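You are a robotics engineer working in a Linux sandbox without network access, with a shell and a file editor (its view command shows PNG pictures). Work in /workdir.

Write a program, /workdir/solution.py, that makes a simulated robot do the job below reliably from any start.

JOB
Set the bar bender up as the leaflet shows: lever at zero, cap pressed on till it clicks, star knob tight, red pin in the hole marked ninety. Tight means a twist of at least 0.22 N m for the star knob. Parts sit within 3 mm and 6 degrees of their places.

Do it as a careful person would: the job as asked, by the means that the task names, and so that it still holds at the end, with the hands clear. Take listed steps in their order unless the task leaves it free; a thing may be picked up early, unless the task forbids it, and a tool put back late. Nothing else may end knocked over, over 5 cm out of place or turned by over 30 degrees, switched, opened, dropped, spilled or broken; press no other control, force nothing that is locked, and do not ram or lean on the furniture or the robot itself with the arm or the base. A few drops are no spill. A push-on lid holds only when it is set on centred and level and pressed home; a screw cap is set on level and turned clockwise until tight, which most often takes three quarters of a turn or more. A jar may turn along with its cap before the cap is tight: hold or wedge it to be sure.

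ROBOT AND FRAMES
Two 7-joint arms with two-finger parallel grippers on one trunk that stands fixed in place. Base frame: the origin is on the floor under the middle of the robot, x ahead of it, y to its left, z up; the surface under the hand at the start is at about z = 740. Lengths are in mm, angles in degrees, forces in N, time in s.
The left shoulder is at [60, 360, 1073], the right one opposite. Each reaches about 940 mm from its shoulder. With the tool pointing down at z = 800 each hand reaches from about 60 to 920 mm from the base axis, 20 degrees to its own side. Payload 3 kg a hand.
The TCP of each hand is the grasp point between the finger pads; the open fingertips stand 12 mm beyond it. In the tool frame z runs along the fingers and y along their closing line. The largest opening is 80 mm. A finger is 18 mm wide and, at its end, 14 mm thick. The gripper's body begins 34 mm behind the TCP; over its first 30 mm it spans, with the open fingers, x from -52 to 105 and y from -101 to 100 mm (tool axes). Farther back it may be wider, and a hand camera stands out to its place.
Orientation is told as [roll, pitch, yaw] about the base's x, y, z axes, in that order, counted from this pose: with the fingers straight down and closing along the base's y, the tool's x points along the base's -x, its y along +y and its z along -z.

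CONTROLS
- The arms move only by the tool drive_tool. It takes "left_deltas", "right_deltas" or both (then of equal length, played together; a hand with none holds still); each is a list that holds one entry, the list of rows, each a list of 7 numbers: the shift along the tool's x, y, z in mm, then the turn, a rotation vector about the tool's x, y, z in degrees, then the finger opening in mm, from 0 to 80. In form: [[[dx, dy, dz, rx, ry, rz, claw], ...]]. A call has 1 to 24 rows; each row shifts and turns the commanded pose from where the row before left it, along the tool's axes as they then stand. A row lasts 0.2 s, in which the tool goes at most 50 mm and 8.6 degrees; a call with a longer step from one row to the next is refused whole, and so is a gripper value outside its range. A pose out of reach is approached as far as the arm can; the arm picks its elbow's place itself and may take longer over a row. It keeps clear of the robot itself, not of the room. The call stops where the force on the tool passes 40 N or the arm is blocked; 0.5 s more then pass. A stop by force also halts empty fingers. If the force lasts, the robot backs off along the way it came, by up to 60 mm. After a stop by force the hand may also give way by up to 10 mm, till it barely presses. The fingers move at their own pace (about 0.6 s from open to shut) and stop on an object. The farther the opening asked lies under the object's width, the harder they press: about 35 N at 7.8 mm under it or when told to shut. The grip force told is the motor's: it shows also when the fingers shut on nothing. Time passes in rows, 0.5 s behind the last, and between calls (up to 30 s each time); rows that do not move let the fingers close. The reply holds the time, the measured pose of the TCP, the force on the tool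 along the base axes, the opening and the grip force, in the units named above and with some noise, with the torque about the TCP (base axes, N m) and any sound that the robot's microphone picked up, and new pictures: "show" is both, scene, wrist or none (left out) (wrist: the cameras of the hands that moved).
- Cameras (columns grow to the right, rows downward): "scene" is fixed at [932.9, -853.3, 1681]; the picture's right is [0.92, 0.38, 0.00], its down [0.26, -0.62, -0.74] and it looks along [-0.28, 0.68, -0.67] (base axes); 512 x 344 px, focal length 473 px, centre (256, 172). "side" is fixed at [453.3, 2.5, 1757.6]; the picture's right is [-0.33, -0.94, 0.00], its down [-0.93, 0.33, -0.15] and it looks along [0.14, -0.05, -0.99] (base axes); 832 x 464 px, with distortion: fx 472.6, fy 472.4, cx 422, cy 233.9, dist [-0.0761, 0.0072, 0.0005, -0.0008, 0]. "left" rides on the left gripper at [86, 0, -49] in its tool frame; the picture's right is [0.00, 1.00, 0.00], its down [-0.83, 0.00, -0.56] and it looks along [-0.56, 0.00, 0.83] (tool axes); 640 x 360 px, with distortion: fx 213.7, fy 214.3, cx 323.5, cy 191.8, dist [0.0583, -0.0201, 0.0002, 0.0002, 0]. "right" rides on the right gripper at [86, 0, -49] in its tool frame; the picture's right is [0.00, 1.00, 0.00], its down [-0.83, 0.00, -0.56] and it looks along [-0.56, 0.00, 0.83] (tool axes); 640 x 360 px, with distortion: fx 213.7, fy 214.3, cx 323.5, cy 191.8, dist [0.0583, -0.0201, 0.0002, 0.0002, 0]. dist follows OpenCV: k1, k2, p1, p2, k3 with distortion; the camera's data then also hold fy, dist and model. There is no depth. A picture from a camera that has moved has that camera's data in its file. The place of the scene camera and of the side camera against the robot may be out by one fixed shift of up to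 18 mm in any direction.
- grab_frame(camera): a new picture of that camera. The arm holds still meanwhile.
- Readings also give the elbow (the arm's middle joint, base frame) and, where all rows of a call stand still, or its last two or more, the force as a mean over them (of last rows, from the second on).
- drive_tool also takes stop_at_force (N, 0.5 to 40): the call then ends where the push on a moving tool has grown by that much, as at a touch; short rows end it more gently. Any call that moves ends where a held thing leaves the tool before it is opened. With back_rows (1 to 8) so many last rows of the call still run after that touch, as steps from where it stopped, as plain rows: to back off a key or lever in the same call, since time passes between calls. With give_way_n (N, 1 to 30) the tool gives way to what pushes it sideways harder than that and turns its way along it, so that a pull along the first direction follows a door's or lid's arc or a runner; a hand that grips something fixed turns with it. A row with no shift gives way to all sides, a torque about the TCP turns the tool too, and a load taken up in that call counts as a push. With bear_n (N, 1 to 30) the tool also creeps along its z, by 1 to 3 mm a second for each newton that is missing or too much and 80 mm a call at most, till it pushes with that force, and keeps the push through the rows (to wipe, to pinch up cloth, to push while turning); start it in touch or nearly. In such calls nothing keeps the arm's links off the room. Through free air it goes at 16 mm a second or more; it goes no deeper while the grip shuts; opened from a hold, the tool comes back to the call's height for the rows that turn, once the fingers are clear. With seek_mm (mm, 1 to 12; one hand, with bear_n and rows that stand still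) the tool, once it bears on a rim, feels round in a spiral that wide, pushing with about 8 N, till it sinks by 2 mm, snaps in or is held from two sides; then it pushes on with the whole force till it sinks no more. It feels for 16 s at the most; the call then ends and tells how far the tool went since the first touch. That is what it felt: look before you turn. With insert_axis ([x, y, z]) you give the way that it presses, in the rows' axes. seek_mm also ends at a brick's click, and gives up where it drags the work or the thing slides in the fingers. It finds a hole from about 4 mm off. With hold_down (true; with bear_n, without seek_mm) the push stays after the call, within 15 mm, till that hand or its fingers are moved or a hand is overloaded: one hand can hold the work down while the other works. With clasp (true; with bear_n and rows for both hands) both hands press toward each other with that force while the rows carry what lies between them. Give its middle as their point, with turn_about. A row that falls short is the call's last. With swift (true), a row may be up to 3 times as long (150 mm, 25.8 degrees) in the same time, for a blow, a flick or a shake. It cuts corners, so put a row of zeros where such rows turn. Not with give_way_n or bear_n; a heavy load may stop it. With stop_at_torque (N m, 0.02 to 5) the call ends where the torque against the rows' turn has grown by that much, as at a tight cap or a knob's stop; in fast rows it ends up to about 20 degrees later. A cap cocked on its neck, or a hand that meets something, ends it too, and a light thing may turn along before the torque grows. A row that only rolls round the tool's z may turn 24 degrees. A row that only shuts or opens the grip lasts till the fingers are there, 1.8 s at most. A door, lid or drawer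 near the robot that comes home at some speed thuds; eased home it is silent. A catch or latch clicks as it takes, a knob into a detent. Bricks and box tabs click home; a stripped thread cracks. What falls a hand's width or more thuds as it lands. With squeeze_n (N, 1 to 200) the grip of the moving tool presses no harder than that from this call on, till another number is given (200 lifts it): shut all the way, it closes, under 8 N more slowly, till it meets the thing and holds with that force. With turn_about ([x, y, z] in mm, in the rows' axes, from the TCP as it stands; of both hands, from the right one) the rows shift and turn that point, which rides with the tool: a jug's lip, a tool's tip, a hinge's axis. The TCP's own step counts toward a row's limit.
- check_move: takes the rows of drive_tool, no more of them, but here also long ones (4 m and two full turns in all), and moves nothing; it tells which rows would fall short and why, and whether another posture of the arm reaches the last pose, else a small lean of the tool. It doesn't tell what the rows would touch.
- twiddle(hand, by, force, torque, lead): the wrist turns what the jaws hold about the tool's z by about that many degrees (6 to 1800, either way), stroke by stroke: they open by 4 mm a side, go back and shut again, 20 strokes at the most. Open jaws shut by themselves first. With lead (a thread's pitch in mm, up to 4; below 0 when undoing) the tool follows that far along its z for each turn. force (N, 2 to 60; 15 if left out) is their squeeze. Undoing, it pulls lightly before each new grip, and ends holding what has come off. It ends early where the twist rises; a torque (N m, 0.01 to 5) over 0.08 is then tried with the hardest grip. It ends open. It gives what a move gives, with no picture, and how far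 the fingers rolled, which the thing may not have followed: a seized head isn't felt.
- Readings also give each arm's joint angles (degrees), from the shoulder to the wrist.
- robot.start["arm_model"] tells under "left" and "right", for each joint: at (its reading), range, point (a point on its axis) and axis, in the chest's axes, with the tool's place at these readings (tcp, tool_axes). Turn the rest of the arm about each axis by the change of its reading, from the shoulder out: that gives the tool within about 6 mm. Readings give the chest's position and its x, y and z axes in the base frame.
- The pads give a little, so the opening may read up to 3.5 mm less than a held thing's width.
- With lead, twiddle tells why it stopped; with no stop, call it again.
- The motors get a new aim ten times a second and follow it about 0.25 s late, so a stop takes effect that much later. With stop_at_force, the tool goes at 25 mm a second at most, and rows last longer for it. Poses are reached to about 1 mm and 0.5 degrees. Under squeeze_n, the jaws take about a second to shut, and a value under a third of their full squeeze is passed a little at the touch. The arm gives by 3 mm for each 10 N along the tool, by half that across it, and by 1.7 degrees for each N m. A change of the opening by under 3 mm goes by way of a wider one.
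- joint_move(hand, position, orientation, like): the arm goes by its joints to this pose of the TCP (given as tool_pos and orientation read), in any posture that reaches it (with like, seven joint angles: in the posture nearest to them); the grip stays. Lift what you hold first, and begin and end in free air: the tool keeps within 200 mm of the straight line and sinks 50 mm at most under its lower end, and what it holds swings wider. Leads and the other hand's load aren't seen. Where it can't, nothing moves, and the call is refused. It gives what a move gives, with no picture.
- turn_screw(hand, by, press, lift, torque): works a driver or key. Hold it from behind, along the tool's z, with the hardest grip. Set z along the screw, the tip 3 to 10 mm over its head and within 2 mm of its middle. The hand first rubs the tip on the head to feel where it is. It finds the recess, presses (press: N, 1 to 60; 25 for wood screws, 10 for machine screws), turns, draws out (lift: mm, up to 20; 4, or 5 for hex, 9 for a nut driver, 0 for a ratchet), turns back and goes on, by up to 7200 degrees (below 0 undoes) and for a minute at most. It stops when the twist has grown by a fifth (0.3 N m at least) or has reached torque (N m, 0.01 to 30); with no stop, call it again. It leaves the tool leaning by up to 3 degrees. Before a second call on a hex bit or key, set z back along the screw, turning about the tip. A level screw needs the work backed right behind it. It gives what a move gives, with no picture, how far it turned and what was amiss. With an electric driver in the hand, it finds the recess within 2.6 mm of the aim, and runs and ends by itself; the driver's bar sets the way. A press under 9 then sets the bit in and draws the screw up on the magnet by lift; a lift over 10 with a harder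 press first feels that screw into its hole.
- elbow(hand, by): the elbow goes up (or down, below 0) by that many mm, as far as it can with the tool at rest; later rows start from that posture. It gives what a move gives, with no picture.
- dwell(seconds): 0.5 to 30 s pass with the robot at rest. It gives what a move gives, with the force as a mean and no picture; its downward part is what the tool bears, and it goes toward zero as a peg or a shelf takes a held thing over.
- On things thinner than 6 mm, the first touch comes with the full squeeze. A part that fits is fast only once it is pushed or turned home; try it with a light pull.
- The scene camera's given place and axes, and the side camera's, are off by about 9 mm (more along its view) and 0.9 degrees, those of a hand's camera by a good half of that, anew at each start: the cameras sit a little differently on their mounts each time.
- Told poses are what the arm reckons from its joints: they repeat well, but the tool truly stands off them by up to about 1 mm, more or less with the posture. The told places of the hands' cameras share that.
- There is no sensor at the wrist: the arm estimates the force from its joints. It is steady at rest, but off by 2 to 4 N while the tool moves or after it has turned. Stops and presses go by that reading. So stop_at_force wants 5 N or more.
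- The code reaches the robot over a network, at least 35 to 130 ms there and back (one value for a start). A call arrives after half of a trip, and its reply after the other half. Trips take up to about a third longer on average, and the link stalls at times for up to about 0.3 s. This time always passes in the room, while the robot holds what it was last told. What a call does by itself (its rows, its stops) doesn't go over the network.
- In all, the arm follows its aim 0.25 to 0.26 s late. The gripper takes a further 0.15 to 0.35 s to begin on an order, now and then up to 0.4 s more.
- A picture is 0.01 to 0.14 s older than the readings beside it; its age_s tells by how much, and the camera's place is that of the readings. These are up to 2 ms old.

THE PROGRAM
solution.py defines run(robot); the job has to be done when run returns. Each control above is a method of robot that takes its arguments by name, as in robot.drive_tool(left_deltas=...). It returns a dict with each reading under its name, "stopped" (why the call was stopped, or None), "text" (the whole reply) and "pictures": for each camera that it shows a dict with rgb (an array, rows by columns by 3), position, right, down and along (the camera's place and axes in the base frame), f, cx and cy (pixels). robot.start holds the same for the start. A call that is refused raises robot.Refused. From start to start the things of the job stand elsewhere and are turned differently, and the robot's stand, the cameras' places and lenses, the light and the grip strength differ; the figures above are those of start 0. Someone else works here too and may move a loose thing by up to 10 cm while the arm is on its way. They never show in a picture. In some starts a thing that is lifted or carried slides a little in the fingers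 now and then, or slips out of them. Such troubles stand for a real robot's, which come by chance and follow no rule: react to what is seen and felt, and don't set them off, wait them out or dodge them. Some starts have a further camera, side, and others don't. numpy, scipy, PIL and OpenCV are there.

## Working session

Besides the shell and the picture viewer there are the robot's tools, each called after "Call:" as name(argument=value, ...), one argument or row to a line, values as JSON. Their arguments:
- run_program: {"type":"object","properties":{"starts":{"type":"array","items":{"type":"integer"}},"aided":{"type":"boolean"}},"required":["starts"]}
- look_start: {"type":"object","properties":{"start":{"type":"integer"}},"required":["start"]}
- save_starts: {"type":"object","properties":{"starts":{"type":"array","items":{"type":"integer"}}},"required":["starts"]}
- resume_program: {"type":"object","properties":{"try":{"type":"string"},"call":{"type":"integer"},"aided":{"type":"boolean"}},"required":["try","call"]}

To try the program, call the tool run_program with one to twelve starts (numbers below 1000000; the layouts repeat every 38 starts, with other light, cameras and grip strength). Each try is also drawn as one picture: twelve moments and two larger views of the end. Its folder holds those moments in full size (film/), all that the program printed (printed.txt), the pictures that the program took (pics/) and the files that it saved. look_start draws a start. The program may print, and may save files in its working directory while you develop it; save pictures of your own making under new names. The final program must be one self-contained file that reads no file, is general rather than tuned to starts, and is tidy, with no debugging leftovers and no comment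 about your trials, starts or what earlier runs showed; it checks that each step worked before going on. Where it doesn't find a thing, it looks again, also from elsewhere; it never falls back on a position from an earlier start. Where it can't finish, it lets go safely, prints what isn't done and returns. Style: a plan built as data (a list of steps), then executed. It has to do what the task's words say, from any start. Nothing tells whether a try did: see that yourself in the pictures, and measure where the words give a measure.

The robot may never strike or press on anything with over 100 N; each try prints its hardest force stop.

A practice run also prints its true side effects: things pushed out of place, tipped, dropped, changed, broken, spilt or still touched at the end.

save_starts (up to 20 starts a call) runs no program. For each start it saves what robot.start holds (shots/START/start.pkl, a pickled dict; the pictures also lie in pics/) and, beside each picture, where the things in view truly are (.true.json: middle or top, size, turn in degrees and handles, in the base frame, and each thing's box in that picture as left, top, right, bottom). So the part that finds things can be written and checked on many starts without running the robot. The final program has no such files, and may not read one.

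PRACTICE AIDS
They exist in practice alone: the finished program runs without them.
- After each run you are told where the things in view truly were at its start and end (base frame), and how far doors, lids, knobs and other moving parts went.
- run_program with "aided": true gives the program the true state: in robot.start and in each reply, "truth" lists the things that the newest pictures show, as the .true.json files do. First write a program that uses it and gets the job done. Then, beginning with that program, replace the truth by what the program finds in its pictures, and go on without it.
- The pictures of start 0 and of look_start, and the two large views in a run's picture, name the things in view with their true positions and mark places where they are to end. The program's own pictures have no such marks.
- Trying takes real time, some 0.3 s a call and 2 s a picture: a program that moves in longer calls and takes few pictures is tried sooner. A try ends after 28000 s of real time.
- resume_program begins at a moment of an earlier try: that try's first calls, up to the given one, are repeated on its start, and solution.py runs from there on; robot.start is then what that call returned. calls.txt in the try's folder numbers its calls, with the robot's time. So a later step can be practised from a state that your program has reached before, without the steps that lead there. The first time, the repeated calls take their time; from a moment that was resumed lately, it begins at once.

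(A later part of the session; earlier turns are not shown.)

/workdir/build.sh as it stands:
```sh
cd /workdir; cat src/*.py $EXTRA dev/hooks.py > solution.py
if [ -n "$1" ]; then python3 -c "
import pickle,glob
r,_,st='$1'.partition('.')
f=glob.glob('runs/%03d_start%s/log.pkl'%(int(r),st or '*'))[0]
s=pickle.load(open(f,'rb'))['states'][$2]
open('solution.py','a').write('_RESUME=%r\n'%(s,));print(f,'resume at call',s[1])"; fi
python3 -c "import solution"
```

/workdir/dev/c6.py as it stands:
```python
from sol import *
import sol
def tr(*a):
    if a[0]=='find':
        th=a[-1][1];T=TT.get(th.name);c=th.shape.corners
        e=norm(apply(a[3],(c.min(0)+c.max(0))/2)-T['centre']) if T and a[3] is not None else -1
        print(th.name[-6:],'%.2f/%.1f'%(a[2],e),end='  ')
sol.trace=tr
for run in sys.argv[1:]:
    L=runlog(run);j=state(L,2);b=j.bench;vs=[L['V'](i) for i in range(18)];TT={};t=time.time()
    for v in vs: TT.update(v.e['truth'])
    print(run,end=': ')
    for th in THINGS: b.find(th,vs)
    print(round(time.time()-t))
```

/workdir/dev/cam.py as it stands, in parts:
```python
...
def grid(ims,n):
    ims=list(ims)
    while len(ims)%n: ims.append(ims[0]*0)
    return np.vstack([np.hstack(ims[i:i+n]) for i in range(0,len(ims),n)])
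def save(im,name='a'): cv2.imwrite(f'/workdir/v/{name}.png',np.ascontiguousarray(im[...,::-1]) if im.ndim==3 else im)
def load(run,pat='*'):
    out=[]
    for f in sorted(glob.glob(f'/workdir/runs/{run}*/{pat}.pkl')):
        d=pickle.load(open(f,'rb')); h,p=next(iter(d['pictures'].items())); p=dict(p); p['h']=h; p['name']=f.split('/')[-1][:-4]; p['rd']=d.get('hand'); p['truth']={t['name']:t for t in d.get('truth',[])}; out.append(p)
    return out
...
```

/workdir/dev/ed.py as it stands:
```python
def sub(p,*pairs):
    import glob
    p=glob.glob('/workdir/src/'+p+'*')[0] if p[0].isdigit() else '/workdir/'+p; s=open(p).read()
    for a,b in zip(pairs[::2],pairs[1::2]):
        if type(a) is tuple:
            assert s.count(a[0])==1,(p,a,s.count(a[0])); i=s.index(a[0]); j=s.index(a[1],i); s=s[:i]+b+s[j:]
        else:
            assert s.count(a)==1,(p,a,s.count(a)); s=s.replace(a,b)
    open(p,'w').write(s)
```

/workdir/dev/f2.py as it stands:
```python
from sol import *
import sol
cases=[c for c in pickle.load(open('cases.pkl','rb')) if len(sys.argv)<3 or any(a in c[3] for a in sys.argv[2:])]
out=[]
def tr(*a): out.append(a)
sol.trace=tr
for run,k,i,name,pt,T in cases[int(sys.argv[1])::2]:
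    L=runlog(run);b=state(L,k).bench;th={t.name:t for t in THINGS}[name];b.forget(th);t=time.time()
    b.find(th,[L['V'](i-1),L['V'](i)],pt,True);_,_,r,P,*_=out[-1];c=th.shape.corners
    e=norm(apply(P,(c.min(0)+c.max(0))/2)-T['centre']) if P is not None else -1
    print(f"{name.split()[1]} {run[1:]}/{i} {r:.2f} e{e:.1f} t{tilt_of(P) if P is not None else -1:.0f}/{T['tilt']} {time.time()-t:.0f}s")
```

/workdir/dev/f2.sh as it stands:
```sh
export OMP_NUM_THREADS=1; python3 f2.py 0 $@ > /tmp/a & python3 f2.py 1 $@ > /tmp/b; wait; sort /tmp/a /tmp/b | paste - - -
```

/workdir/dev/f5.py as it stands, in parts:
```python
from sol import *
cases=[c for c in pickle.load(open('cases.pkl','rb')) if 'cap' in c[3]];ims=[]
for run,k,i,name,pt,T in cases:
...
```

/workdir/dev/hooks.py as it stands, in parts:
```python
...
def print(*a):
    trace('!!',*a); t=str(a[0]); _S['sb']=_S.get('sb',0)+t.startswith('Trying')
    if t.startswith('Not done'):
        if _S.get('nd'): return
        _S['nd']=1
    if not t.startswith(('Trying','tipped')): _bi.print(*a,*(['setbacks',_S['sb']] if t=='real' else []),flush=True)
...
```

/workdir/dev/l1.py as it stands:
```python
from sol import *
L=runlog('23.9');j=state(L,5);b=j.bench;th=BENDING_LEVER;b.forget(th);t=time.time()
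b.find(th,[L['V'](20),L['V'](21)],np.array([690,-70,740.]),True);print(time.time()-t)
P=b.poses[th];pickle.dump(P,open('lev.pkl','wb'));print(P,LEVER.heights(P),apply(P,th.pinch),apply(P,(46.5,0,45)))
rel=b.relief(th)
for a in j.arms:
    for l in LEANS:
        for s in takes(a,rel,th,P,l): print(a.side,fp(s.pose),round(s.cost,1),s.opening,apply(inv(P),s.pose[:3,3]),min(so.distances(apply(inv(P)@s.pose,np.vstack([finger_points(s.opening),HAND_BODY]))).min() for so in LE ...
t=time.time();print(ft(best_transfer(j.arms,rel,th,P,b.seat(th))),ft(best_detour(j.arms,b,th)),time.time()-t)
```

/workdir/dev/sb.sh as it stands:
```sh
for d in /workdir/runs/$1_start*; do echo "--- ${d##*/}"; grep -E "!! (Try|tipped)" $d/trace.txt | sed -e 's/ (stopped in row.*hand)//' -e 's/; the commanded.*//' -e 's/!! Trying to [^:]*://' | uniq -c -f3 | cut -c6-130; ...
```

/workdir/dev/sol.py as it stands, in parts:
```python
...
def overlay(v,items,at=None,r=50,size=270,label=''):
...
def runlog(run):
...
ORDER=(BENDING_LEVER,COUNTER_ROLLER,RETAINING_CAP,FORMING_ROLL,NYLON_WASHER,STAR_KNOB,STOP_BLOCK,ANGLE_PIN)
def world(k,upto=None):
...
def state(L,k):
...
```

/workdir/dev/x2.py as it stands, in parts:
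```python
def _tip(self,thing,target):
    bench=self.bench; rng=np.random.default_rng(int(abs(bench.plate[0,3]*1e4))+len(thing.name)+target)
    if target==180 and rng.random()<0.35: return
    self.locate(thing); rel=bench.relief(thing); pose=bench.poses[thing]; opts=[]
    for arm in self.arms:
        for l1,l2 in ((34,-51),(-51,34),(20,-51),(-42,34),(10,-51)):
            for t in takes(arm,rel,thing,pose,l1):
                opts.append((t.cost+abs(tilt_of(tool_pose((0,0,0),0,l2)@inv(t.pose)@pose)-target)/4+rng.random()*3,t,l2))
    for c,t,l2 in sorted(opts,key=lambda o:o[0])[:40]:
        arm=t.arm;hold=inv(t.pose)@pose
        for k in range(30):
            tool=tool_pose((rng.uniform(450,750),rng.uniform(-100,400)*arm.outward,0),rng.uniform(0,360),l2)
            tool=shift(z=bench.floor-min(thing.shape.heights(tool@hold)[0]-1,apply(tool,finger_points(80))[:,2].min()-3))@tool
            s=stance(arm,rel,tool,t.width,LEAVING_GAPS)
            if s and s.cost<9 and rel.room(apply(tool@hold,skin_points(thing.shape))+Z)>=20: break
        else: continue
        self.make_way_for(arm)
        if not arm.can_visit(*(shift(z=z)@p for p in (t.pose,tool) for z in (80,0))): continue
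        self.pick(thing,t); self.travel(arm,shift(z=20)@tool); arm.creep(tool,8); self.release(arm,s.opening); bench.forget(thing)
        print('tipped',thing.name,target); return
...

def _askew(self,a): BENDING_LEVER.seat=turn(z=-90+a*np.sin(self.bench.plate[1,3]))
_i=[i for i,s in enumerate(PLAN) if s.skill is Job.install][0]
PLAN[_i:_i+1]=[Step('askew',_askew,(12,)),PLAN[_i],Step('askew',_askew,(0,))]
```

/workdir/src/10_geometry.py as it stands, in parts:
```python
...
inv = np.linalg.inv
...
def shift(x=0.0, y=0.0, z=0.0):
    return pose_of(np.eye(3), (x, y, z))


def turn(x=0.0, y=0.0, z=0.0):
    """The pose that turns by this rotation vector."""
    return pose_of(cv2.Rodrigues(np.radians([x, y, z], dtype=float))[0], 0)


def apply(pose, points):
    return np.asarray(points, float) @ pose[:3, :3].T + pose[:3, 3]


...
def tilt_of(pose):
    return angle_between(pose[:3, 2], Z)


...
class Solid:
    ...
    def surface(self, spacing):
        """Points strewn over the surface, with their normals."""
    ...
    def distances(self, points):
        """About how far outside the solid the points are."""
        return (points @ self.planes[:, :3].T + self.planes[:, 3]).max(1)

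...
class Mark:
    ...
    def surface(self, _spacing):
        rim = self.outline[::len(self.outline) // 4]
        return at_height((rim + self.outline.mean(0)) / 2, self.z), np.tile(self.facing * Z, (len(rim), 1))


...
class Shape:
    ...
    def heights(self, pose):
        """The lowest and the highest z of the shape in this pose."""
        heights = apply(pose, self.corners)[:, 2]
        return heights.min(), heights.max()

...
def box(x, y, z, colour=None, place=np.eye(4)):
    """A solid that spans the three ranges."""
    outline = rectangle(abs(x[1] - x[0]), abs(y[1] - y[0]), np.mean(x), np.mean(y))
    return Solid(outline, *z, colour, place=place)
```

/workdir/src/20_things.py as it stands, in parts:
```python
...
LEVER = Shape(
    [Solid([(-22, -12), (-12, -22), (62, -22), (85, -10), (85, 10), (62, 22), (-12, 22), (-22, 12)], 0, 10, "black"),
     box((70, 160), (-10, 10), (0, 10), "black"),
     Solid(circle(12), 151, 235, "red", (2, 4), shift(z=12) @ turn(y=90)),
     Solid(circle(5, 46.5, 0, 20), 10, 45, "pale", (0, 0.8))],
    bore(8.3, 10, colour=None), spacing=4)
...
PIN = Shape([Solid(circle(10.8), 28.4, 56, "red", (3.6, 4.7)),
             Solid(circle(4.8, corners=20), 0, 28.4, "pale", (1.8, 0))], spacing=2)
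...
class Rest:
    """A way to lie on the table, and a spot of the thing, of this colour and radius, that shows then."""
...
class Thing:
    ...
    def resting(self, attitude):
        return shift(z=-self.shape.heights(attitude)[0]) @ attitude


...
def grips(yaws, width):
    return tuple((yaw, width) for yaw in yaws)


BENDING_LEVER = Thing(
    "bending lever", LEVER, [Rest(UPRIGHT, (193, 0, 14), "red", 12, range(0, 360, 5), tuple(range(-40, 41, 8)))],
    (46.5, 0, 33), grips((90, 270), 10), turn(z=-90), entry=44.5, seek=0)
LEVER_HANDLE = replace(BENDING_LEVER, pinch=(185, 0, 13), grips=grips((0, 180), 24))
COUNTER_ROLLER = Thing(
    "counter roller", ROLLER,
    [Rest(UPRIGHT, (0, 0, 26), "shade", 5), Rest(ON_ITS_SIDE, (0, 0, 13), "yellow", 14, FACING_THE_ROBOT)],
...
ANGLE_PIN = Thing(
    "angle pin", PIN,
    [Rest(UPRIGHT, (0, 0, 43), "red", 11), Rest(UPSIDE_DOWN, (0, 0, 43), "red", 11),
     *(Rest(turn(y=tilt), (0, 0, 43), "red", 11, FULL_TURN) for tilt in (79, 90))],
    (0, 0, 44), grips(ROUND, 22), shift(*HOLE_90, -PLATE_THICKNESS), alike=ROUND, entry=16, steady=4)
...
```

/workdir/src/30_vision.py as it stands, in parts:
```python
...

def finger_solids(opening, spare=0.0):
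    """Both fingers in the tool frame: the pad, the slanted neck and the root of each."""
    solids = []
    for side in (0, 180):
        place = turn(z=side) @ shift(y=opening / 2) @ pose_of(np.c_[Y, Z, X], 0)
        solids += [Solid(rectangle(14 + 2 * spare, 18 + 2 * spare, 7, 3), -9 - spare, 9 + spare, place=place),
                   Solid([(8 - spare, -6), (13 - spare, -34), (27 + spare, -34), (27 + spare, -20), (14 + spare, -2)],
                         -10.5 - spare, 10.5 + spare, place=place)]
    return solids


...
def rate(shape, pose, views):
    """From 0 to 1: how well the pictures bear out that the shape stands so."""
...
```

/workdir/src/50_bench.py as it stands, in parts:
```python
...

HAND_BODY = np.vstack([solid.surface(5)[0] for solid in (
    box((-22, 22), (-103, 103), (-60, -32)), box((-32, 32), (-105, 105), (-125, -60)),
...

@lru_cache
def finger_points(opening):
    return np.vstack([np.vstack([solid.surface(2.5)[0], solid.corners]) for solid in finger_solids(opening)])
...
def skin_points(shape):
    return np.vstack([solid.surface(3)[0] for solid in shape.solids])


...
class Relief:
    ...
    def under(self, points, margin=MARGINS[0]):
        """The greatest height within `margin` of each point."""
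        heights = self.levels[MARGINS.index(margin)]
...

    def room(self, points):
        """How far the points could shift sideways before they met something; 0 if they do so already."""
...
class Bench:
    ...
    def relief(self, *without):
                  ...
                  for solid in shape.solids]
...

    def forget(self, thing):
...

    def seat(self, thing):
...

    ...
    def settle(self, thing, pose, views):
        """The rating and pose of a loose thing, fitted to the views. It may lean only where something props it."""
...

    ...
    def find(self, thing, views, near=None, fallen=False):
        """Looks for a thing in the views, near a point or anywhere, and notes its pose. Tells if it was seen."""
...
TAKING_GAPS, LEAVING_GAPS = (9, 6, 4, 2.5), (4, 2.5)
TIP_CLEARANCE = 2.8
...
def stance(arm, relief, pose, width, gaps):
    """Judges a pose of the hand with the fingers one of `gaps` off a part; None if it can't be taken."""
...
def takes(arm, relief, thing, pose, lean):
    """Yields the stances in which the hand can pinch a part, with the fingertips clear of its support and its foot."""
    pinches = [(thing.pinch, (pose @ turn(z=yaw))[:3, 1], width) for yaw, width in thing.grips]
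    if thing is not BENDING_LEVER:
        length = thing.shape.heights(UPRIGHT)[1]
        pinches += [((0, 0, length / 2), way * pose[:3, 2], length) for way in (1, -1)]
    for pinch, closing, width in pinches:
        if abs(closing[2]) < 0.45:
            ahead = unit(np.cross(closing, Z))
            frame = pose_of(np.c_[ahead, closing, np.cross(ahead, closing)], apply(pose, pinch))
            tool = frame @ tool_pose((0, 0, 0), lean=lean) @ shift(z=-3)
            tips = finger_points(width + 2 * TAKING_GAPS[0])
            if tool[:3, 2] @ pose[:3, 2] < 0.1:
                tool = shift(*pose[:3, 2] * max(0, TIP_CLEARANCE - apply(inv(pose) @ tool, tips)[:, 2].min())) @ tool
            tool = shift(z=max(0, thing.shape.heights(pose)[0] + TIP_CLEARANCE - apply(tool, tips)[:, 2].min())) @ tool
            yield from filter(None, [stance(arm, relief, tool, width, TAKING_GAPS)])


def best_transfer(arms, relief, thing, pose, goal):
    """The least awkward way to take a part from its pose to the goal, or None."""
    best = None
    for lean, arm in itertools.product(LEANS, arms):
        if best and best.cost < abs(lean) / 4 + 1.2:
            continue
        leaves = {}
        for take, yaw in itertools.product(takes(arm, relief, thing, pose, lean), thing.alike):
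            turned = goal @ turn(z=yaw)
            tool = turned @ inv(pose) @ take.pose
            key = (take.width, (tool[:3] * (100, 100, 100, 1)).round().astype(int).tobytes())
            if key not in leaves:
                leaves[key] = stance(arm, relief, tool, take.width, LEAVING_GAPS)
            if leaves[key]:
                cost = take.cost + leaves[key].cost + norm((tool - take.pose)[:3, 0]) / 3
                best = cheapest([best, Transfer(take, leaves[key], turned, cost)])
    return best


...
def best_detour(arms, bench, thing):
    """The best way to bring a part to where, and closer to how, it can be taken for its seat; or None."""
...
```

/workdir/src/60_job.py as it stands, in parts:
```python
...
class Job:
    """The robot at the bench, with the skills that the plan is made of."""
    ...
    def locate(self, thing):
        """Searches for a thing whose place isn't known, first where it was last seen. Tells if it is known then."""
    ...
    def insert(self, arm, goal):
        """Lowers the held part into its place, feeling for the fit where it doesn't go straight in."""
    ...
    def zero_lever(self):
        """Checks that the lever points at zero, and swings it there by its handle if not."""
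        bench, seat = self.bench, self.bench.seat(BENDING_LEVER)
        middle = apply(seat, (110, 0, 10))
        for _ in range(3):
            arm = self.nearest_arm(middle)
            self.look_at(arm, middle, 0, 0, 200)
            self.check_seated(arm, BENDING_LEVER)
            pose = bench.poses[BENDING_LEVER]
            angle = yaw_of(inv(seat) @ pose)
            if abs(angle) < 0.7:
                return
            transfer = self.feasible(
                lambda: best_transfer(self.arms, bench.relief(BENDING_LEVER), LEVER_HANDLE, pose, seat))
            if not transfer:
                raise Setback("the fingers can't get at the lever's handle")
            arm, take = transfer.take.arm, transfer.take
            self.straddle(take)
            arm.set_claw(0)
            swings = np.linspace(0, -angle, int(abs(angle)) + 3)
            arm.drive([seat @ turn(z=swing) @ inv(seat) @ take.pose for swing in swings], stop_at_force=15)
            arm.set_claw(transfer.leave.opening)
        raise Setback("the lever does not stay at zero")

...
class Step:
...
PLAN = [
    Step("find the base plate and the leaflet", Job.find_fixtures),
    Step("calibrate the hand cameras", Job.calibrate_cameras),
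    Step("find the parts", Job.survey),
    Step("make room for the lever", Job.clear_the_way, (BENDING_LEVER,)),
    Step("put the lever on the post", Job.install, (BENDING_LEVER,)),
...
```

```bash
cd /workdir/dev && python3 - <<'E'
from ed import sub
sub('30','def finger_solids(','@lru_cache\ndef finger_solids(')
sub('50',('HAND_BODY = np.vstack','BALL ='),
'''GRIPPER = [box((-22, 22), (-103, 103), (-60, -32)), box((-32, 32), (-105, 105), (-125, -60)),
           box((-56, -25), (-20, 20), (-85, -43)), box((25, 80), (-15, 15), (-100, -68)),
           box((72, 92), (-24, 24), (-85, -45)), box((92, 108), (-24, 24), (-85, -53))]
HAND_BODY = np.vstack([solid.surface(5)[0] for solid in GRIPPER])
''',
('            tool = shift(z=max(0, thing.shape.heights(pose)[0] + TIP','\n\ndef best_transfer'),
'''            tips = apply(tool, tips)
            support = max(thing.shape.heights(pose)[0], relief.under(tips).min())
            tool = shift(z=np.clip(support + TIP_CLEARANCE - tips[:, 2].min(), 0, 13)) @ tool
            held = apply(inv(tool) @ pose, skin_points(thing.shape))
            if all(solid.distances(held).min() > 0 for solid in GRIPPER + finger_solids(width + 2 * TAKING_GAPS[-1])):
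                yield from filter(None, [stance(arm, relief, tool, width, TAKING_GAPS)])
''')
E
python3 l1.py | tail -n +7
cat > t12.py <<'E'
from sol import *
rng=np.random.default_rng(int(sys.argv[1]))
for th in ORDER[1:]:
  for rest in th.rests[1:]:
    out=[]
    for n in range(3 if th is not ANGLE_PIN else 10):
        k=rng.integers(20);arms,b=world(k,th);rel=b.relief(th)
        while 1:
            b.poses[th]=shift(rng.uniform(450,880),rng.uniform(-400,400),740)@turn(z=rng.uniform(0,360))@th.resting(rest.attitude)
            if rel.room(apply(b.poses[th],skin_points(th.shape))+Z): break
        d=best_transfer(arms,rel,th,b.poses[th],b.seat(th));e=d or best_detour(arms,b,th)
        out.append('direct' if d else f'via{tilt_of(e.goal):.0f}' if e else f'NONE{k}{b.poses[th][:2,3].round()}')
    print(th.name[-6:],round(tilt_of(b.poses[th])),*out)
E
(python3 t12.py 1 > /tmp/a & python3 t12.py 2 > /tmp/b; wait; cat /tmp/a /tmp/b | cut -c1-190)
```

```text
right <715 -20 774.8 yaw -175 lean 10> 5.0 28 [45.72 -8.21 29.4 ] 3.2
right <715 -20 774.8 yaw 5 lean -10> 4.1 28 [45.72 -8.21 29.4 ] 3.2
None right cost 54.4 take <715 -20 774.8 yaw -175 lean 10> 5.0 leave <480 0 778.9 yaw 30 lean -42> 5.9 tilt 65 3.8104186058044434
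roller 90 NONE9[ 859. -285.] direct via39
ng cap 180 via95 via95 via119
ng cap 90 via5 direct direct
g roll 90 via5 via5 via19
g roll 90 direct via90 via19
washer 90 direct direct via19
r knob 180 via95 via101 via95
r knob 65 direct direct direct
r knob 65 NONE1[811. 181.] direct direct
r knob 90 direct direct NONE2[865. -79.]
r knob 90 direct via90 direct
 block 90 via5 NONE14[ 839. -387.] NONE4[ 880. -190.]
 block 90 NONE4[ 777. -379.] via5 via5
le pin 180 via95 via95 via95 via95 via95 via95 via95 via95 via95 via95
le pin 79 via3 direct direct via91 via99 via0 direct direct direct direct
le pin 90 via90 direct direct direct via80 direct via90 via90 direct via70
roller 90 direct direct via5
ng cap 180 via95 via95 via95
ng cap 90 direct via29 via39
g roll 90 via19 via5 direct
g roll 90 direct direct via5
washer 90 direct direct direct
r knob 180 via95 via95 via95
r knob 65 direct direct direct
r knob 65 direct via3 direct
r knob 90 direct direct direct
r knob 90 direct direct direct
 block 90 via29 NONE7[ 868. -186.] via29
 block 90 via5 via5 via5
le pin 180 via95 via95 NONE15[ 757. -210.] via95 via95 via95 via95 via95 via95 via95
le pin 79 via91 via89 direct direct via89 direct via0 direct via0 via0
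le pin 90 direct direct direct via90 direct direct via90 via90 direct direct
```

```bash
cd /workdir/dev && python3 - <<'E'
from ed import sub
sub('20',('''    "bending lever", LEVER, [Rest''','LEVER_HANDLE'),
'''    "bending lever", LEVER,
    [Rest(turn(y=droop) @ turn(x=roll), (193, 0, 13), "red", 12, range(0, 360, 5), tuple(range(-40, 41, 8)))
     for roll, droop in ((0, 0), (90, 3.3), (-90, 3.3), (116, 2.3), (-116, 2.3))],
    (46.5, 0, 33), grips((90, 270), 10), turn(z=-90), entry=44.5, seek=0, steady=60)
''')
sub('dev/x2.py','''
def _askew''','''_i=[i for i,s in enumerate(PLAN) if s.skill is Job.install][0]
def _tiplever(self):
    if np.sin(self.bench.plate[0,3]*7)>-0.5: _tip(self,BENDING_LEVER,90)
PLAN[_i:_i]=[Step('tip lever',_tiplever)]
def _askew''',"    self.locate(thing); rel","    if not self.locate(thing): return\n    rel")
E
python3 l1.py | tail -n +7; (OMP_NUM_THREADS=1 python3 c6.py 21.3 22.7 22.10 22.11 21.14 > /tmp/c & OMP_NUM_THREADS=1 python3 c6.py 22.12 22.16 22.17 22.18 21.19 > /tmp/d; wait; cat /tmp/c /tmp/d)
```

```text
right <715 -20 774.8 yaw -175 lean 10> 5.0 28 [45.72 -8.23 29.38] 3.2
right <715 -20 774.8 yaw 5 lean -10> 4.1 28 [45.72 -8.23 29.38] 3.2
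None right cost 30.7 take <715 -20 774.8 yaw -175 lean 10> 5.0 leave <480 0 780.6 yaw 30 lean -51> 7.0 tilt 56 0.8122260570526123
21.3:  lever 0.68/0.6   block 0.71/0.4   block 0.61/0.6  g roll 0.68/0.8  roller 0.56/0.9  r knob 0.69/0.5  washer 0.76/0.5  ng cap 0.73/0.2  le pin 0.61/1.0  22
22.7:  lever 0.72/0.7   block 0.71/1.1   block 0.65/0.4  g roll 0.68/0.9  roller 0.78/0.3  r knob 0.71/0.3  washer 0.71/0.8  ng cap 0.74/0.7  le pin 0.78/0.6  22
22.10:  lever 0.72/1.2   block 0.78/0.4   block 0.64/0.7  g roll 0.70/0.4  roller 0.81/1.1  r knob 0.77/1.8  washer 0.78/1.2  ng cap 0.75/0.7  le pin 0.67/1.0  20
22.11:  lever 0.77/0.3   block 0.79/0.9   block 0.82/0.6  g roll 0.72/1.1  roller 0.80/1.3  r knob 0.75/1.5  washer 0.82/0.6  ng cap 0.84/0.9  le pin 0.77/0.8  26
21.14:  lever 0.81/0.4   block 0.65/1.1   block 0.76/0.7  g roll 0.61/0.6  roller 0.79/1.4  r knob 0.75/1.0  washer 0.82/0.1  ng cap 0.84/1.0  le pin 0.78/0.4  23
22.12:  lever 0.66/0.3   block 0.67/0.9   block 0.59/0.9  g roll 0.71/0.8  roller 0.56/0.8  r knob 0.70/1.2  washer 0.69/1.3  ng cap 0.68/1.1  le pin 0.89/0.5  22
22.16:  lever 0.67/0.3   block 0.62/1.3   block 0.59/0.6  g roll 0.66/0.7  roller 0.72/0.8  r knob 0.68/1.1  washer 0.75/0.5  ng cap 0.67/0.8  le pin 0.82/2.3  21
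22.17:  lever 0.62/0.6   block 0.74/0.5   block 0.74/0.2  g roll 0.66/0.7  roller 0.79/0.6  r knob 0.77/0.4  washer 0.68/0.5  ng cap 0.82/1.1  le pin 0.83/0.7  22
22.18:  lever 0.74/0.5   block 0.82/1.2   block 0.70/0.3  g roll 0.67/1.1  roller 0.81/0.6  r knob 0.65/0.4  washer 0.70/1.2  ng cap 0.73/0.8  le pin 0.84/0.3  24
21.19:  lever 0.57/0.8   block 0.85/0.6   block 0.74/0.7  g roll 0.62/0.3  roller 0.73/0.9  r knob 0.73/0.9  washer 0.77/0.9  ng cap 0.83/0.9  le pin 0.83/0.7  22
```

```bash
cd /workdir/dev && sh f2.sh
```

```text
block 23.10/107 0.79 e0.5 t90/90 2s	block 23.10/112 0.67 e0.4 t0/180 2s	cap 17.2/31 0.86 e1.2 t180/180 4s
cap 17.2/47 0.68 e0.5 t0/0 2s	cap 20.6/52 0.87 e1.3 t180/180 1s	cap 20.6/68 0.84 e1.0 t90/90 1s
cap 23.10/37 0.84 e1.1 t0/0 2s	cap 23.10/41 0.78 e0.7 t90/89 2s	cap 23.13/44 0.87 e0.5 t0/0 2s
cap 23.13/50 0.76 e0.4 t0/0 1s	cap 23.13/54 0.85 e0.9 t180/180 2s	cap 23.13/59 0.78 e0.9 t90/90 1s
cap 23.5/37 0.74 e0.9 t180/180 1s	cap 23.5/41 0.73 e0.6 t180/180 2s	cap 23.5/46 0.75 e0.3 t90/90 2s
cap 23.5/50 0.72 e0.6 t0/0 2s	cap 23.6/38 0.83 e0.9 t180/180 2s	cap 23.6/43 0.81 e1.0 t90/90 2s
cap 23.7/43 0.79 e0.9 t180/180 1s	cap 23.7/47 0.83 e0.9 t180/180 1s	cap 23.7/52 0.76 e1.0 t90/90 1s
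cap 23.7/56 0.72 e0.6 t0/0 1s	knob 21.18/46 0.60 e0.9 t65/65 20s	knob 23.10/98 0.62 e1.3 t65/65 14s
lever 22.18/21 0.81 e1.1 t0/0 48s	lever 23.9/21 0.48 e1.4 t117/118 51s	pin 17.1/55 0.64 e0.8 t90/91 3s
pin 21.15/53 0.82 e0.7 t0/0 6s	pin 22.11/54 0.88 e0.8 t0/0 4s	pin 22.18/58 0.80 e0.7 t0/0 2s
pin 23.10/120 0.70 e24.7 t90/90 2s	pin 23.10/129 0.81 e0.2 t180/180 2s	roll 17.4/39 0.78 e0.9 t0/0 6s
roll 23.10/50 0.71 e0.6 t90/90 6s	roll 23.13/68 0.71 e1.2 t90/90 6s	roll 23.5/59 0.58 e0.7 t90/90 14s
roll 23.7/65 0.62 e1.0 t90/90 5s	roller 20.10/29 0.81 e0.2 t0/0 3s	roller 20.13/29 0.83 e0.4 t0/0 4s
roller 20.5/27 0.75 e0.3 t0/0 3s	roller 20.6/27 0.79 e0.4 t0/0 3s	roller 20.6/39 0.85 e0.9 t90/90 4s
roller 20.6/44 0.80 e1.1 t0/180 3s	roller 20.7/27 0.79 e0.3 t0/0 3s	roller 20.9/27 0.84 e0.7 t0/0 4s
roller 22.16/27 0.73 e0.5 t0/0 4s	roller 22.17/22 0.83 e0.2 t0/0 3s	roller 23.10/29 0.81 e0.3 t90/90 3s
roller 23.13/30 0.83 e1.2 t0/0 4s	roller 23.13/36 0.75 e1.3 t90/90 3s	roller 23.5/29 0.71 e0.5 t90/90 3s
roller 23.6/30 0.87 e1.1 t90/90 4s	roller 23.7/29 0.78 e0.7 t0/0 3s	roller 23.7/33 0.75 e0.5 t90/90 3s
washer 17.2/60 0.81 e1.1 t0/0 3s	washer 17.4/47 0.80 e0.7 t0/0 3s	washer 21.16/40 0.75 e0.5 t0/0 4s
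```

```bash
cd /workdir/dev && cat > /tmp/q.py <<'E'
import sys;sys.path.insert(0,'/workdir/dev')
from sol import *
c=[c for c in pickle.load(open('cases.pkl','rb')) if c[2]==120][0];run,k,i,name,pt,T=c;print(c)
L=runlog(run);b=state(L,k).bench;th=ANGLE_PIN;b.forget(th);vs=[L['V'](i-1),L['V'](i)]
b.find(th,vs,pt,True);P=b.poses[th];print(P)
Q=P@shift(z=42.2)@turn(x=180)@shift(z=-42.2);r,Q=b.settle(th,Q,vs);print(r,Q)
vs+=[L['V'](i+1),L['V'](i+2)]
for v in vs: print(rate(PIN,P,[v]),rate(PIN,Q,[v]),v.e['truth'].get(name,{}).get('centre'))
at=apply(P,(0,0,42))
save(grid([overlay(v,it,at,55,240) for it in ([],[(PIN,P)],[(PIN,Q)]) for v in vs],4))
E
python3 /tmp/q.py
```

```text
('023.10', 24, 120, 'angle pin', array([ 481.18, -215.53,  750.  ]), {'centre': [497, -208, 750], 'tilt': 90})
find angle pin 0.7 (array([ 448.5, -228.6,  750.8]), 90) True
[[   0.     -0.43    0.9   448.54]
 [   0.      0.9     0.43 -228.64]
 [  -1.      0.      0.    750.83]
 [   0.      0.      0.      1.  ]]
0.3316160398687545 [[   0.      0.41   -0.91  524.48]
 [   0.     -0.91   -0.41 -193.33]
 [  -1.     -0.     -0.    750.83]
 [   0.      0.      0.      1.  ]]
0.7276465747547021 0.30386748445889483 None
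0.6672305274541559 0.3550770486201776 None
0.4253301595596709 0.2076720219930922 None
0.47897108254325005 0.23266956961732968 None
```

View /workdir/v/a.png

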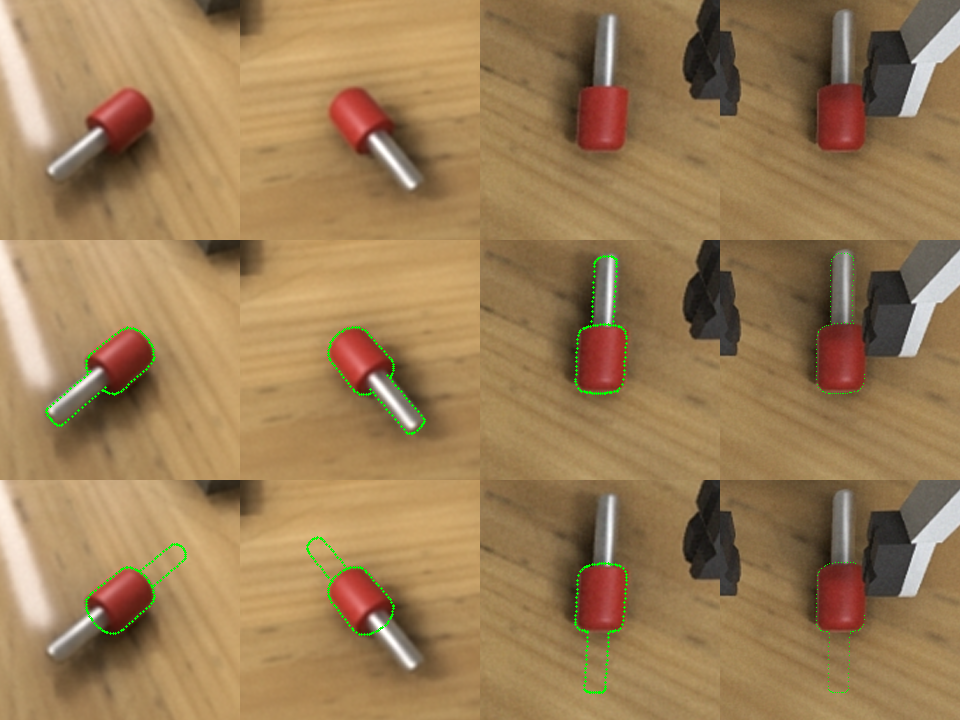

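```bash
cd /workdir && EXTRA=dev/x2.py sh build.sh
```

```text
(no output)
```

Call:
run_program(
  starts=[5,6,7,9,10,13],
  aided=true,
)

```text
start 5: the program ran to its end; ended at 4554 s after 1977 calls; force stops 0; side effects: none; picture: runs/024_start5/film.png
truly, at the start (base frame, mm): bending lever middle [618.0, -184.0, 762.0], turned -66.0 degrees; counter roller middle [728.0, 345.0, 753.0], turned -103.0 degrees; forming roll middle [599.0, 43.0, 753.0], turned 76.0 degrees; nylon washer middle [588.0, 281.0, 744.0], turned 172.0 degrees; stop block middle [646.0, -377.0, 758.0], turned 48.0 degrees; angle pin middle [760.0, -414.0, 768.0], turned -82.0 degrees; retaining cap middle [520.0, 240.0, 747.0], turned -20.0 degrees; star knob middle [792.0, 262.0, 754.0], turned 147.0 degrees; pin block middle [805.0, -320.0, 755.0], turned -90.0 degrees
truly, at the end (base frame, mm): bending lever middle [755.0, -76.0, 778.0], turned -90.0 degrees; counter roller middle [756.0, -17.0, 779.0], turned 35.0 degrees; forming roll middle [755.0, 30.0, 779.0], turned 142.0 degrees; nylon washer middle [755.0, 31.0, 796.0], turned 72.0 degrees; stop block middle [697.0, -13.0, 774.0], turned 90.0 degrees; angle pin middle [494.0, 0.0, 751.0], turned 92.0 degrees; retaining cap middle [755.0, -16.0, 801.0], turned -92.0 degrees; star knob middle [755.0, 30.0, 815.0], turned 162.0 degrees
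Not done: put the red pin in the hole marked 90.
real 4469 cpu 664 MB 238 setbacks 8

start 6: the program ran to its end; ended at 3849 s after 1682 calls; force stops 1, the hardest at 40 N; side effects: none; picture: runs/024_start6/film.png
truly, at the start (base frame, mm): bending lever middle [684.0, -143.0, 762.0], turned -25.0 degrees; counter roller middle [519.0, 174.0, 753.0], turned -16.0 degrees; forming roll middle [441.0, 131.0, 753.0], turned -55.0 degrees; nylon washer middle [720.0, 278.0, 744.0], turned 114.0 degrees; stop block middle [376.0, -17.0, 758.0], turned 5.0 degrees; angle pin middle [831.0, -311.0, 768.0], turned -176.0 degrees; retaining cap middle [595.0, 453.0, 747.0], turned -148.0 degrees; star knob middle [725.0, 472.0, 754.0], turned 85.0 degrees; pin block middle [705.0, -270.0, 755.0], turned -90.0 degrees
truly, at the end (base frame, mm): bending lever middle [656.0, -26.0, 778.0], turned -90.0 degrees; counter roller middle [655.0, 34.0, 779.0], turned 16.0 degrees; forming roll middle [655.0, 81.0, 779.0], turned 84.0 degrees; nylon washer middle [655.0, 80.0, 796.0], turned 126.0 degrees; stop block middle [597.0, 37.0, 774.0], turned -90.0 degrees; angle pin middle [727.0, -100.0, 751.0], turned 91.0 degrees; retaining cap middle [655.0, 34.0, 800.0], turned -167.0 degrees; star knob middle [655.0, 80.0, 815.0], turned 132.0 degrees
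Not done: put the red pin in the hole marked 90.
real 4110 cpu 837 MB 240 setbacks 13

start 7: the program ran to its end; ended at 732 s after 306 calls; force stops 0; side effects: bend washer is still touched; picture: runs/024_start7/film.png
truly, at the start (base frame, mm): bending lever middle [761.0, -186.0, 762.0], turned -3.0 degrees; counter roller middle [813.0, 346.0, 753.0], turned 166.0 degrees; forming roll middle [814.0, 427.0, 753.0], turned -124.0 degrees; nylon washer middle [734.0, 313.0, 744.0], turned 164.0 degrees; stop block middle [552.0, -178.0, 758.0], turned -134.0 degrees; angle pin middle [660.0, -243.0, 768.0], turned -173.0 degrees; retaining cap middle [740.0, 374.0, 747.0], turned -53.0 degrees; star knob middle [796.0, 235.0, 754.0], turned -102.0 degrees; pin block middle [805.0, -320.0, 755.0], turned -90.0 degrees
truly, at the end (base frame, mm): bending lever middle [755.0, -76.0, 778.0], turned -90.0 degrees; counter roller middle [756.0, -17.0, 779.0], turned 125.0 degrees; forming roll middle [755.0, 30.0, 779.0], turned 25.0 degrees; nylon washer middle [388.0, 530.0, 1061.0], turned -156.0 degrees; stop block middle [552.0, -178.0, 758.0], turned -134.0 degrees; angle pin middle [660.0, -243.0, 768.0], turned -173.0 degrees; retaining cap middle [755.0, -16.0, 801.0], turned 8.0 degrees; star knob middle [796.0, 235.0, 754.0], turned -102.0 degrees
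Not done: put the washer on the post.
real 876 cpu 121 MB 238 setbacks 17

start 9: the program ran to its end; ended at 3369 s after 1397 calls; force stops 0; side effects: none; picture: runs/024_start9/film.png
truly, at the start (base frame, mm): bending lever middle [606.0, -213.0, 762.0], turned -4.0 degrees; counter roller middle [542.0, 252.0, 753.0], turned 68.0 degrees; forming roll middle [657.0, 304.0, 753.0], turned -98.0 degrees; nylon washer middle [555.0, 382.0, 744.0], turned -93.0 degrees; stop block middle [532.0, -372.0, 758.0], turned 15.0 degrees; angle pin middle [687.0, -305.0, 768.0], turned -5.0 degrees; retaining cap middle [710.0, 194.0, 747.0], turned 15.0 degrees; star knob middle [804.0, 289.0, 754.0], turned 79.0 degrees; pin block middle [755.0, -320.0, 755.0], turned -90.0 degrees
truly, at the end (base frame, mm): bending lever middle [705.0, -77.0, 778.0], turned -90.0 degrees; counter roller middle [706.0, -17.0, 779.0], turned 116.0 degrees; forming roll middle [705.0, 30.0, 779.0], turned 59.0 degrees; nylon washer middle [705.0, 30.0, 796.0], turned -133.0 degrees; stop block middle [647.0, -13.0, 774.0], turned 90.0 degrees; angle pin middle [772.0, 50.0, 768.0], turned 140.0 degrees; retaining cap middle [705.0, -17.0, 801.0], turned 36.0 degrees; star knob middle [705.0, 30.0, 815.0], turned 174.0 degrees
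The bar bender is set up.
real 3494 cpu 621 MB 238 setbacks 12

start 10: the program ran to its end; ended at 964 s after 384 calls; force stops 0; side effects: none; picture: runs/024_start10/film.png
truly, at the start (base frame, mm): bending lever middle [533.0, -221.0, 762.0], turned 7.0 degrees; counter roller middle [638.0, 172.0, 753.0], turned 70.0 degrees; forming roll middle [722.0, 147.0, 753.0], turned 101.0 degrees; nylon washer middle [419.0, 0.0, 744.0], turned 135.0 degrees; stop block middle [470.0, -325.0, 758.0], turned 109.0 degrees; angle pin middle [767.0, -345.0, 768.0], turned -164.0 degrees; retaining cap middle [396.0, 234.0, 747.0], turned 34.0 degrees; star knob middle [578.0, 361.0, 754.0], turned 143.0 degrees; pin block middle [705.0, -370.0, 755.0], turned -90.0 degrees
truly, at the end (base frame, mm): bending lever middle [655.0, -126.0, 778.0], turned -90.0 degrees; counter roller middle [655.0, -66.0, 779.0], turned 82.0 degrees; forming roll middle [722.0, 147.0, 753.0], turned 101.0 degrees; nylon washer middle [419.0, 0.0, 744.0], turned 135.0 degrees; stop block middle [470.0, -325.0, 758.0], turned 109.0 degrees; angle pin middle [767.0, -345.0, 768.0], turned -164.0 degrees; retaining cap middle [556.0, 114.0, 751.0], turned 109.0 degrees; star knob middle [578.0, 361.0, 754.0], turned 143.0 degrees
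Not done: put the cap on the stud.
real 1144 cpu 242 MB 238 setbacks 9

start 13: the program ran to its end; ended at 4067 s after 1693 calls; force stops 0; side effects: none; picture: runs/024_start13/film.png
truly, at the start (base frame, mm): bending lever middle [629.0, -223.0, 762.0], turned 6.0 degrees; counter roller middle [586.0, 8.0, 753.0], turned -150.0 degrees; forming roll middle [558.0, 363.0, 753.0], turned -59.0 degrees; nylon washer middle [785.0, 364.0, 744.0], turned -53.0 degrees; stop block middle [623.0, -120.0, 758.0], turned -103.0 degrees; angle pin middle [730.0, -362.0, 768.0], turned 56.0 degrees; retaining cap middle [669.0, 431.0, 747.0], turned 4.0 degrees; star knob middle [777.0, 293.0, 754.0], turned -98.0 degrees; pin block middle [805.0, -320.0, 755.0], turned -90.0 degrees
truly, at the end (base frame, mm): bending lever middle [755.0, -76.0, 778.0], turned -90.0 degrees; counter roller middle [755.0, -16.0, 779.0], turned -65.0 degrees; forming roll middle [755.0, 30.0, 779.0], turned -164.0 degrees; nylon washer middle [755.0, 31.0, 796.0], turned -53.0 degrees; stop block middle [697.0, -12.0, 774.0], turned 90.0 degrees; angle pin middle [494.0, 0.0, 751.0], turned -91.0 degrees; retaining cap middle [755.0, -16.0, 800.0], turned -12.0 degrees; star knob middle [755.0, 30.0, 815.0], turned -1.0 degrees
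Not done: put the red pin in the hole marked 90.
real 4149 cpu 738 MB 240 setbacks 13
```

```bash
cd /workdir; sh dev/sb.sh 024 2>&1 | cut -c1-150
```

```text
--- 024_start10
 1 168s c54 v19 !! tipped bending lever 90
 1 262s c70 v24  the bending lever or a thing beside it lies differently now.
 1 363s c123 v34 !! tipped counter roller 90
 1 511s c190 v47 !! tipped retaining cap 90
 1 553s c210 v51 !! tipped retaining cap 180
 7 649s c252 v60  the fingers did not close on the retaining cap.
 1 957s c382 v89  the retaining cap or a thing beside it lies differently now.
--- 024_start13
 1 251s c90 v27  stopped in row 24 (left hand): the held thing left the tool
 1 316s c115 v33 !! tipped counter roller 90
 1 405s c159 v41 !! tipped retaining cap 90
 1 453s c180 v45 !! tipped retaining cap 180
 1 587s c242 v59  stopped in row 11 (right hand): the held thing left the tool
 1 701s c295 v70 !! tipped forming roll 90
 1 824s c358 v82 !! tipped star knob 90
 1 882s c378 v86 !! tipped star knob 180
 1 1079s c441 v100  stopped in row 18 (left hand): the held thing left the tool
 1 1244s c484 v111  stopped in row 8 (left hand): the held thing left the tool
 1 1327s c505 v117  stopped in row 8 (right hand): the held thing left the tool
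 1 1628s c574 v126 !! tipped stop block 90
 1 1773s c641 v139 !! tipped angle pin 90
 1 1814s c658 v143  stopped in row 16 (right hand): the held thing left the tool
 1 1858s c678 v149  stopped in row 10 (right hand): the held thing left the tool
 1 2043s c763 v168  stopped in row 9 (right hand): the held thing left the tool
 5 2448s c951 v210  the angle pin keeps ending up where it can't be used.
--- 024_start5
 1 166s c53 v19 !! tipped bending lever 90
 1 321s c113 v31 !! tipped counter roller 90
 1 415s c158 v39 !! tipped retaining cap 90
 1 465s c180 v43 !! tipped retaining cap 180
 1 684s c278 v62 !! tipped forming roll 90
 1 824s c344 v74 !! tipped star knob 90
 1 1126s c415 v83 !! tipped stop block 90
 1 1288s c483 v96 !! tipped angle pin 90
 8 1708s c675 v138  the angle pin keeps ending up where it can't be used.
--- 024_start6
 1 168s c53 v19 !! tipped bending lever 90
 1 341s c111 v33  stopped in row 10 (right hand): the held thing left the tool
 1 403s c135 v37 !! tipped counter roller 90
 1 549s c201 v50 !! tipped retaining cap 90
 1 606s c225 v54 !! tipped retaining cap 180
 1 795s c307 v68 !! tipped forming roll 90
 1 918s c369 v80 !! tipped star knob 90
 1 956s c382 v84  the star knob or a thing beside it lies differently now.
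 1 984s c398 v86 !! tipped star knob 180
 1 1055s c419 v90  stopped in row 15 (left hand): the held thing left the tool
 1 1194s c456 v98  the star knob or a thing beside it lies differently now.
 1 1500s c526 v105  stopped in row 20 (right hand): the held thing left the tool
 1 1565s c553 v111 !! tipped stop block 90
 1 1652s c596 v119 !! tipped angle pin 90
 1 2013s c770 v161  the angle pin keeps ending up where it can't be used.
 1 2119s c824 v173  stopped in row 8 (right hand): the held thing left the tool
 2 2459s c996 v215  the angle pin keeps ending up where it can't be used.
 1 3066s c1302 v287  stopped in row 9 (right hand): the held thing left the tool
 1 3434s c1476 v329  the angle pin keeps ending up where it can't be used.
 1 3496s c1509 v336  stopped in row 9 (right hand): the held thing left the tool
 1 3841s c1681 v378  the angle pin keeps ending up where it can't be used.
--- 024_start7
 1 150s c42 v18  the bending lever or a thing beside it lies differently now.
 1 257s c96 v28 !! tipped counter roller 90
 1 349s c139 v36 !! tipped retaining cap 90
 1 403s c162 v40 !! tipped retaining cap 180
 1 626s c260 v59 !! tipped forming roll 90
 1 719s c302 v67  the left hand fell short by 32 mm.
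15 732s c306 v67  there is no room to put the nylon washer down.
--- 024_start9
 1 170s c54 v19 !! tipped bending lever 90
 1 360s c117 v33 !! tipped counter roller 90
 2 386s c129 v36  the counter roller or a thing beside it lies differently now.
 2 413s c150 v39  stopped in row 8 (right hand): the held thing left the tool
 1 583s c230 v56 !! tipped retaining cap 90
 1 638s c253 v60 !! tipped retaining cap 180
 1 730s c301 v69 !! tipped forming roll 90
 1 773s c319 v73  stopped in row 1 (left hand): the held thing left the tool
 1 894s c380 v87  stopped in row 9 (left hand): the held thing left the tool
 1 947s c400 v91 !! tipped star knob 90
 1 1022s c422 v95 !! tipped star knob 180
 1 1168s c463 v103  the star knob or a thing beside it lies differently now.
 1 1540s c555 v115 !! tipped stop block 90
 1 1669s c619 v128 !! tipped angle pin 90
 2 2119s c817 v170  the angle pin keeps ending up where it can't be used.
 1 2533s c1014 v212  stopped in row 9 (right hand): the held thing left the tool
 1 2951s c1207 v254  the angle pin keeps ending up where it can't be used.
 1 3276s c1358 v286  stopped in row 9 (right hand): the held thing left the tool
```

```bash
cd /workdir && grep -A42 "tipped angle pin" runs/024_start5/trace.txt | cut -c1-260
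```

```text
1288s c483 v96 !! tipped angle pin 90
1288s c483 v96 == step 25 put the red pin in the hole marked 90
1302s c488 v98 find angle pin 0.69 <417.9 -374.5 750.8 yaw -23.6 tilt 90> True E[1.0 0.3 -0.2 tilt 89/91]
1302s c488 v98 plan left 41.13 <455.1 -395.9 762.9 yaw -30.7 lean 20 v> 40 <480.0 0.0 762.8 yaw 180.0 lean 20 v>
1320s c496 v99 follow angle pin 0.72 0.72 [-0.09 0.17 0 0 0 -0.40] E[0.8 0.3 -0.2 tilt 89/91]
1324s c499 v100 follow angle pin 0.70 0.68 [0.02 -0.01 0 0 0 0.02] E[0.8 0.3 -0.2 tilt 89/91]
1329s c501 v100 grip 20.20 28.8 [3.50 2.47 11.66]
1339s c504 v101 hold 0.68 [0.57 0.54 -0.96 0.19 0.42 0.52] 20.20 E[0.9 -0.1 0.6 tilt 90/91] plate [0 0 0]
1359s c513 v103 find angle pin 0.64 <522.1 0.0 750.8 yaw 180.0 tilt 90> True E[0.1 0.0 -0.2 tilt 89/91]
1359s c513 v103 plan right 38.75 <479.1 0.0 757.2 yaw 180.0 lean 20 v> 40 <480.0 0.0 757.2 yaw 180.0 lean 20 v>
1379s c521 v104 follow angle pin 0.66 0.66 [-0.16 -0.39 0 0 0 -0.90] E[-0.1 0.1 -0.2 tilt 89/91]
1383s c524 v105 follow angle pin 0.67 0.68 [0.08 0.07 0 0 0 0.41] E[-0.0 -0.0 -0.2 tilt 89/91]
1388s c526 v105 grip 20.70 29.2 [1.31 0.72 6.90]
1392s c528 v106 hold 0.63 [0.61 -0.04 -1.11 -0.05 0.38 -0.15] 20.70 E[1.7 -0.0 0.8 tilt 90/91] plate [0 0 0]
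1412s c537 v108 find angle pin 0.71 <523.3 -1.2 750.8 yaw 179.6 tilt 90> True E[0.3 0.2 -0.2 tilt 89/91]
1412s c537 v108 plan right 38.75 <480.4 -0.5 757.2 yaw 179.2 lean 20 v> 40 <480.0 0.0 757.2 yaw 180.0 lean 20 v>
1427s c544 v109 follow angle pin 0.67 0.67 [-0.09 -0.32 0 0 0 0.26] E[0.3 -0.2 -0.2 tilt 89/91]
1432s c547 v110 follow angle pin 0.65 0.62 [-0.07 0.10 0 0 0 0.10] E[0.2 -0.2 -0.2 tilt 89/91]
1437s c549 v110 grip 20.70 29.0 [1.29 0.18 7.54]
1441s c551 v111 hold 0.62 [0.41 -0.09 -1.40 -0.08 0.40 -0.21] 20.70 E[1.4 0.1 0.3 tilt 90/91] plate [0 0 0]
1461s c560 v113 find angle pin 0.71 <522.1 -0.6 750.8 yaw 172.5 tilt 90> True E[0.1 0.6 -0.2 tilt 89/91]
1461s c560 v113 plan right 38.75 <479.1 -0.3 757.2 yaw 179.6 lean 20 v> 40 <480.0 0.0 757.2 yaw 180.0 lean 20 v>
1476s c567 v114 follow angle pin 0.67 0.67 [0.11 0.07 0 0 0 0.41] E[0.2 0.4 -0.2 tilt 89/91]
1481s c570 v115 follow angle pin 0.67 0.68 [0.14 0.03 0 0 0 0.24] E[0.3 0.4 -0.2 tilt 89/91]
1486s c572 v115 grip 20.70 29.0 [1.85 0.42 6.59]
1490s c574 v116 hold 0.65 [0.39 0.01 -0.94 -0.08 0.46 -0.22] 20.70 E[0.9 0.2 0.6 tilt 90/91] plate [0 0 0]
1510s c583 v118 find angle pin 0.73 <522.4 -0.0 750.8 yaw 179.5 tilt 90> True E[0.4 0.4 -0.2 tilt 89/91]
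1510s c583 v118 plan right 38.75 <479.5 0.7 757.2 yaw 179.0 lean 20 v> 40 <480.0 0.0 757.2 yaw 180.0 lean 20 v>
1525s c590 v119 follow angle pin 0.67 0.67 [0.34 -0.05 0 0 0 0.51] E[0.8 0.2 -0.2 tilt 89/91]
1530s c593 v120 follow angle pin 0.67 0.67 [-0.03 0.06 0 0 0 0.17] E[0.8 0.1 -0.2 tilt 89/91]
1535s c595 v120 grip 20.70 28.8 [1.22 -0.09 6.82]
1539s c597 v121 hold 0.63 [0.23 -0.05 -0.95 -0.06 0.45 -0.17] 20.70 E[1.6 0.1 0.1 tilt 90/91] plate [0 0 0]
1559s c606 v123 find angle pin 0.73 <522.5 -0.3 750.8 yaw -8.0 tilt 90> True E[0.5 0.2 -0.2 tilt 90/91]
1559s c606 v123 plan right 38.75 <479.6 0.5 757.2 yaw 178.9 lean 20 v> 40 <480.0 0.0 757.2 yaw 180.0 lean 20 v>
1575s c613 v124 follow angle pin 0.65 0.65 [0.64 0.38 0 0 0 0.71] E[1.2 0.2 -0.2 tilt 90/91]
1579s c616 v125 follow angle pin 0.65 0.65 [-0.10 0.02 0 0 0 0.13] E[1.1 0.2 -0.2 tilt 89/91]
1585s c618 v125 grip 20.70 29.4 [0.85 -0.31 7.26]
1588s c620 v126 hold 0.62 [0.10 0.07 -0.84 -0.05 0.46 -0.15] 20.70 E[0.7 0.0 0.5 tilt 90/91] plate [0 0 0]
1609s c629 v128 find angle pin 0.68 <522.1 -0.9 750.8 yaw -173.3 tilt 90> True E[0.1 0.7 -0.2 tilt 89/91]
1609s c629 v128 plan right 38.75 <479.2 0.0 757.2 yaw 178.7 lean 20 v> 40 <480.0 0.0 757.2 yaw 180.0 lean 20 v>
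1624s c636 v129 follow angle pin 0.66 0.66 [0.19 0.41 0 0 0 1.04] E[0.3 0.6 -0.2 tilt 89/91]
1629s c639 v130 follow angle pin 0.65 0.65 [0.16 0.05 0 0 0 0.19] E[0.5 0.6 -0.2 tilt 89/91]
1634s c641 v130 grip 20.70 28.9 [1.02 0.03 6.25]
```

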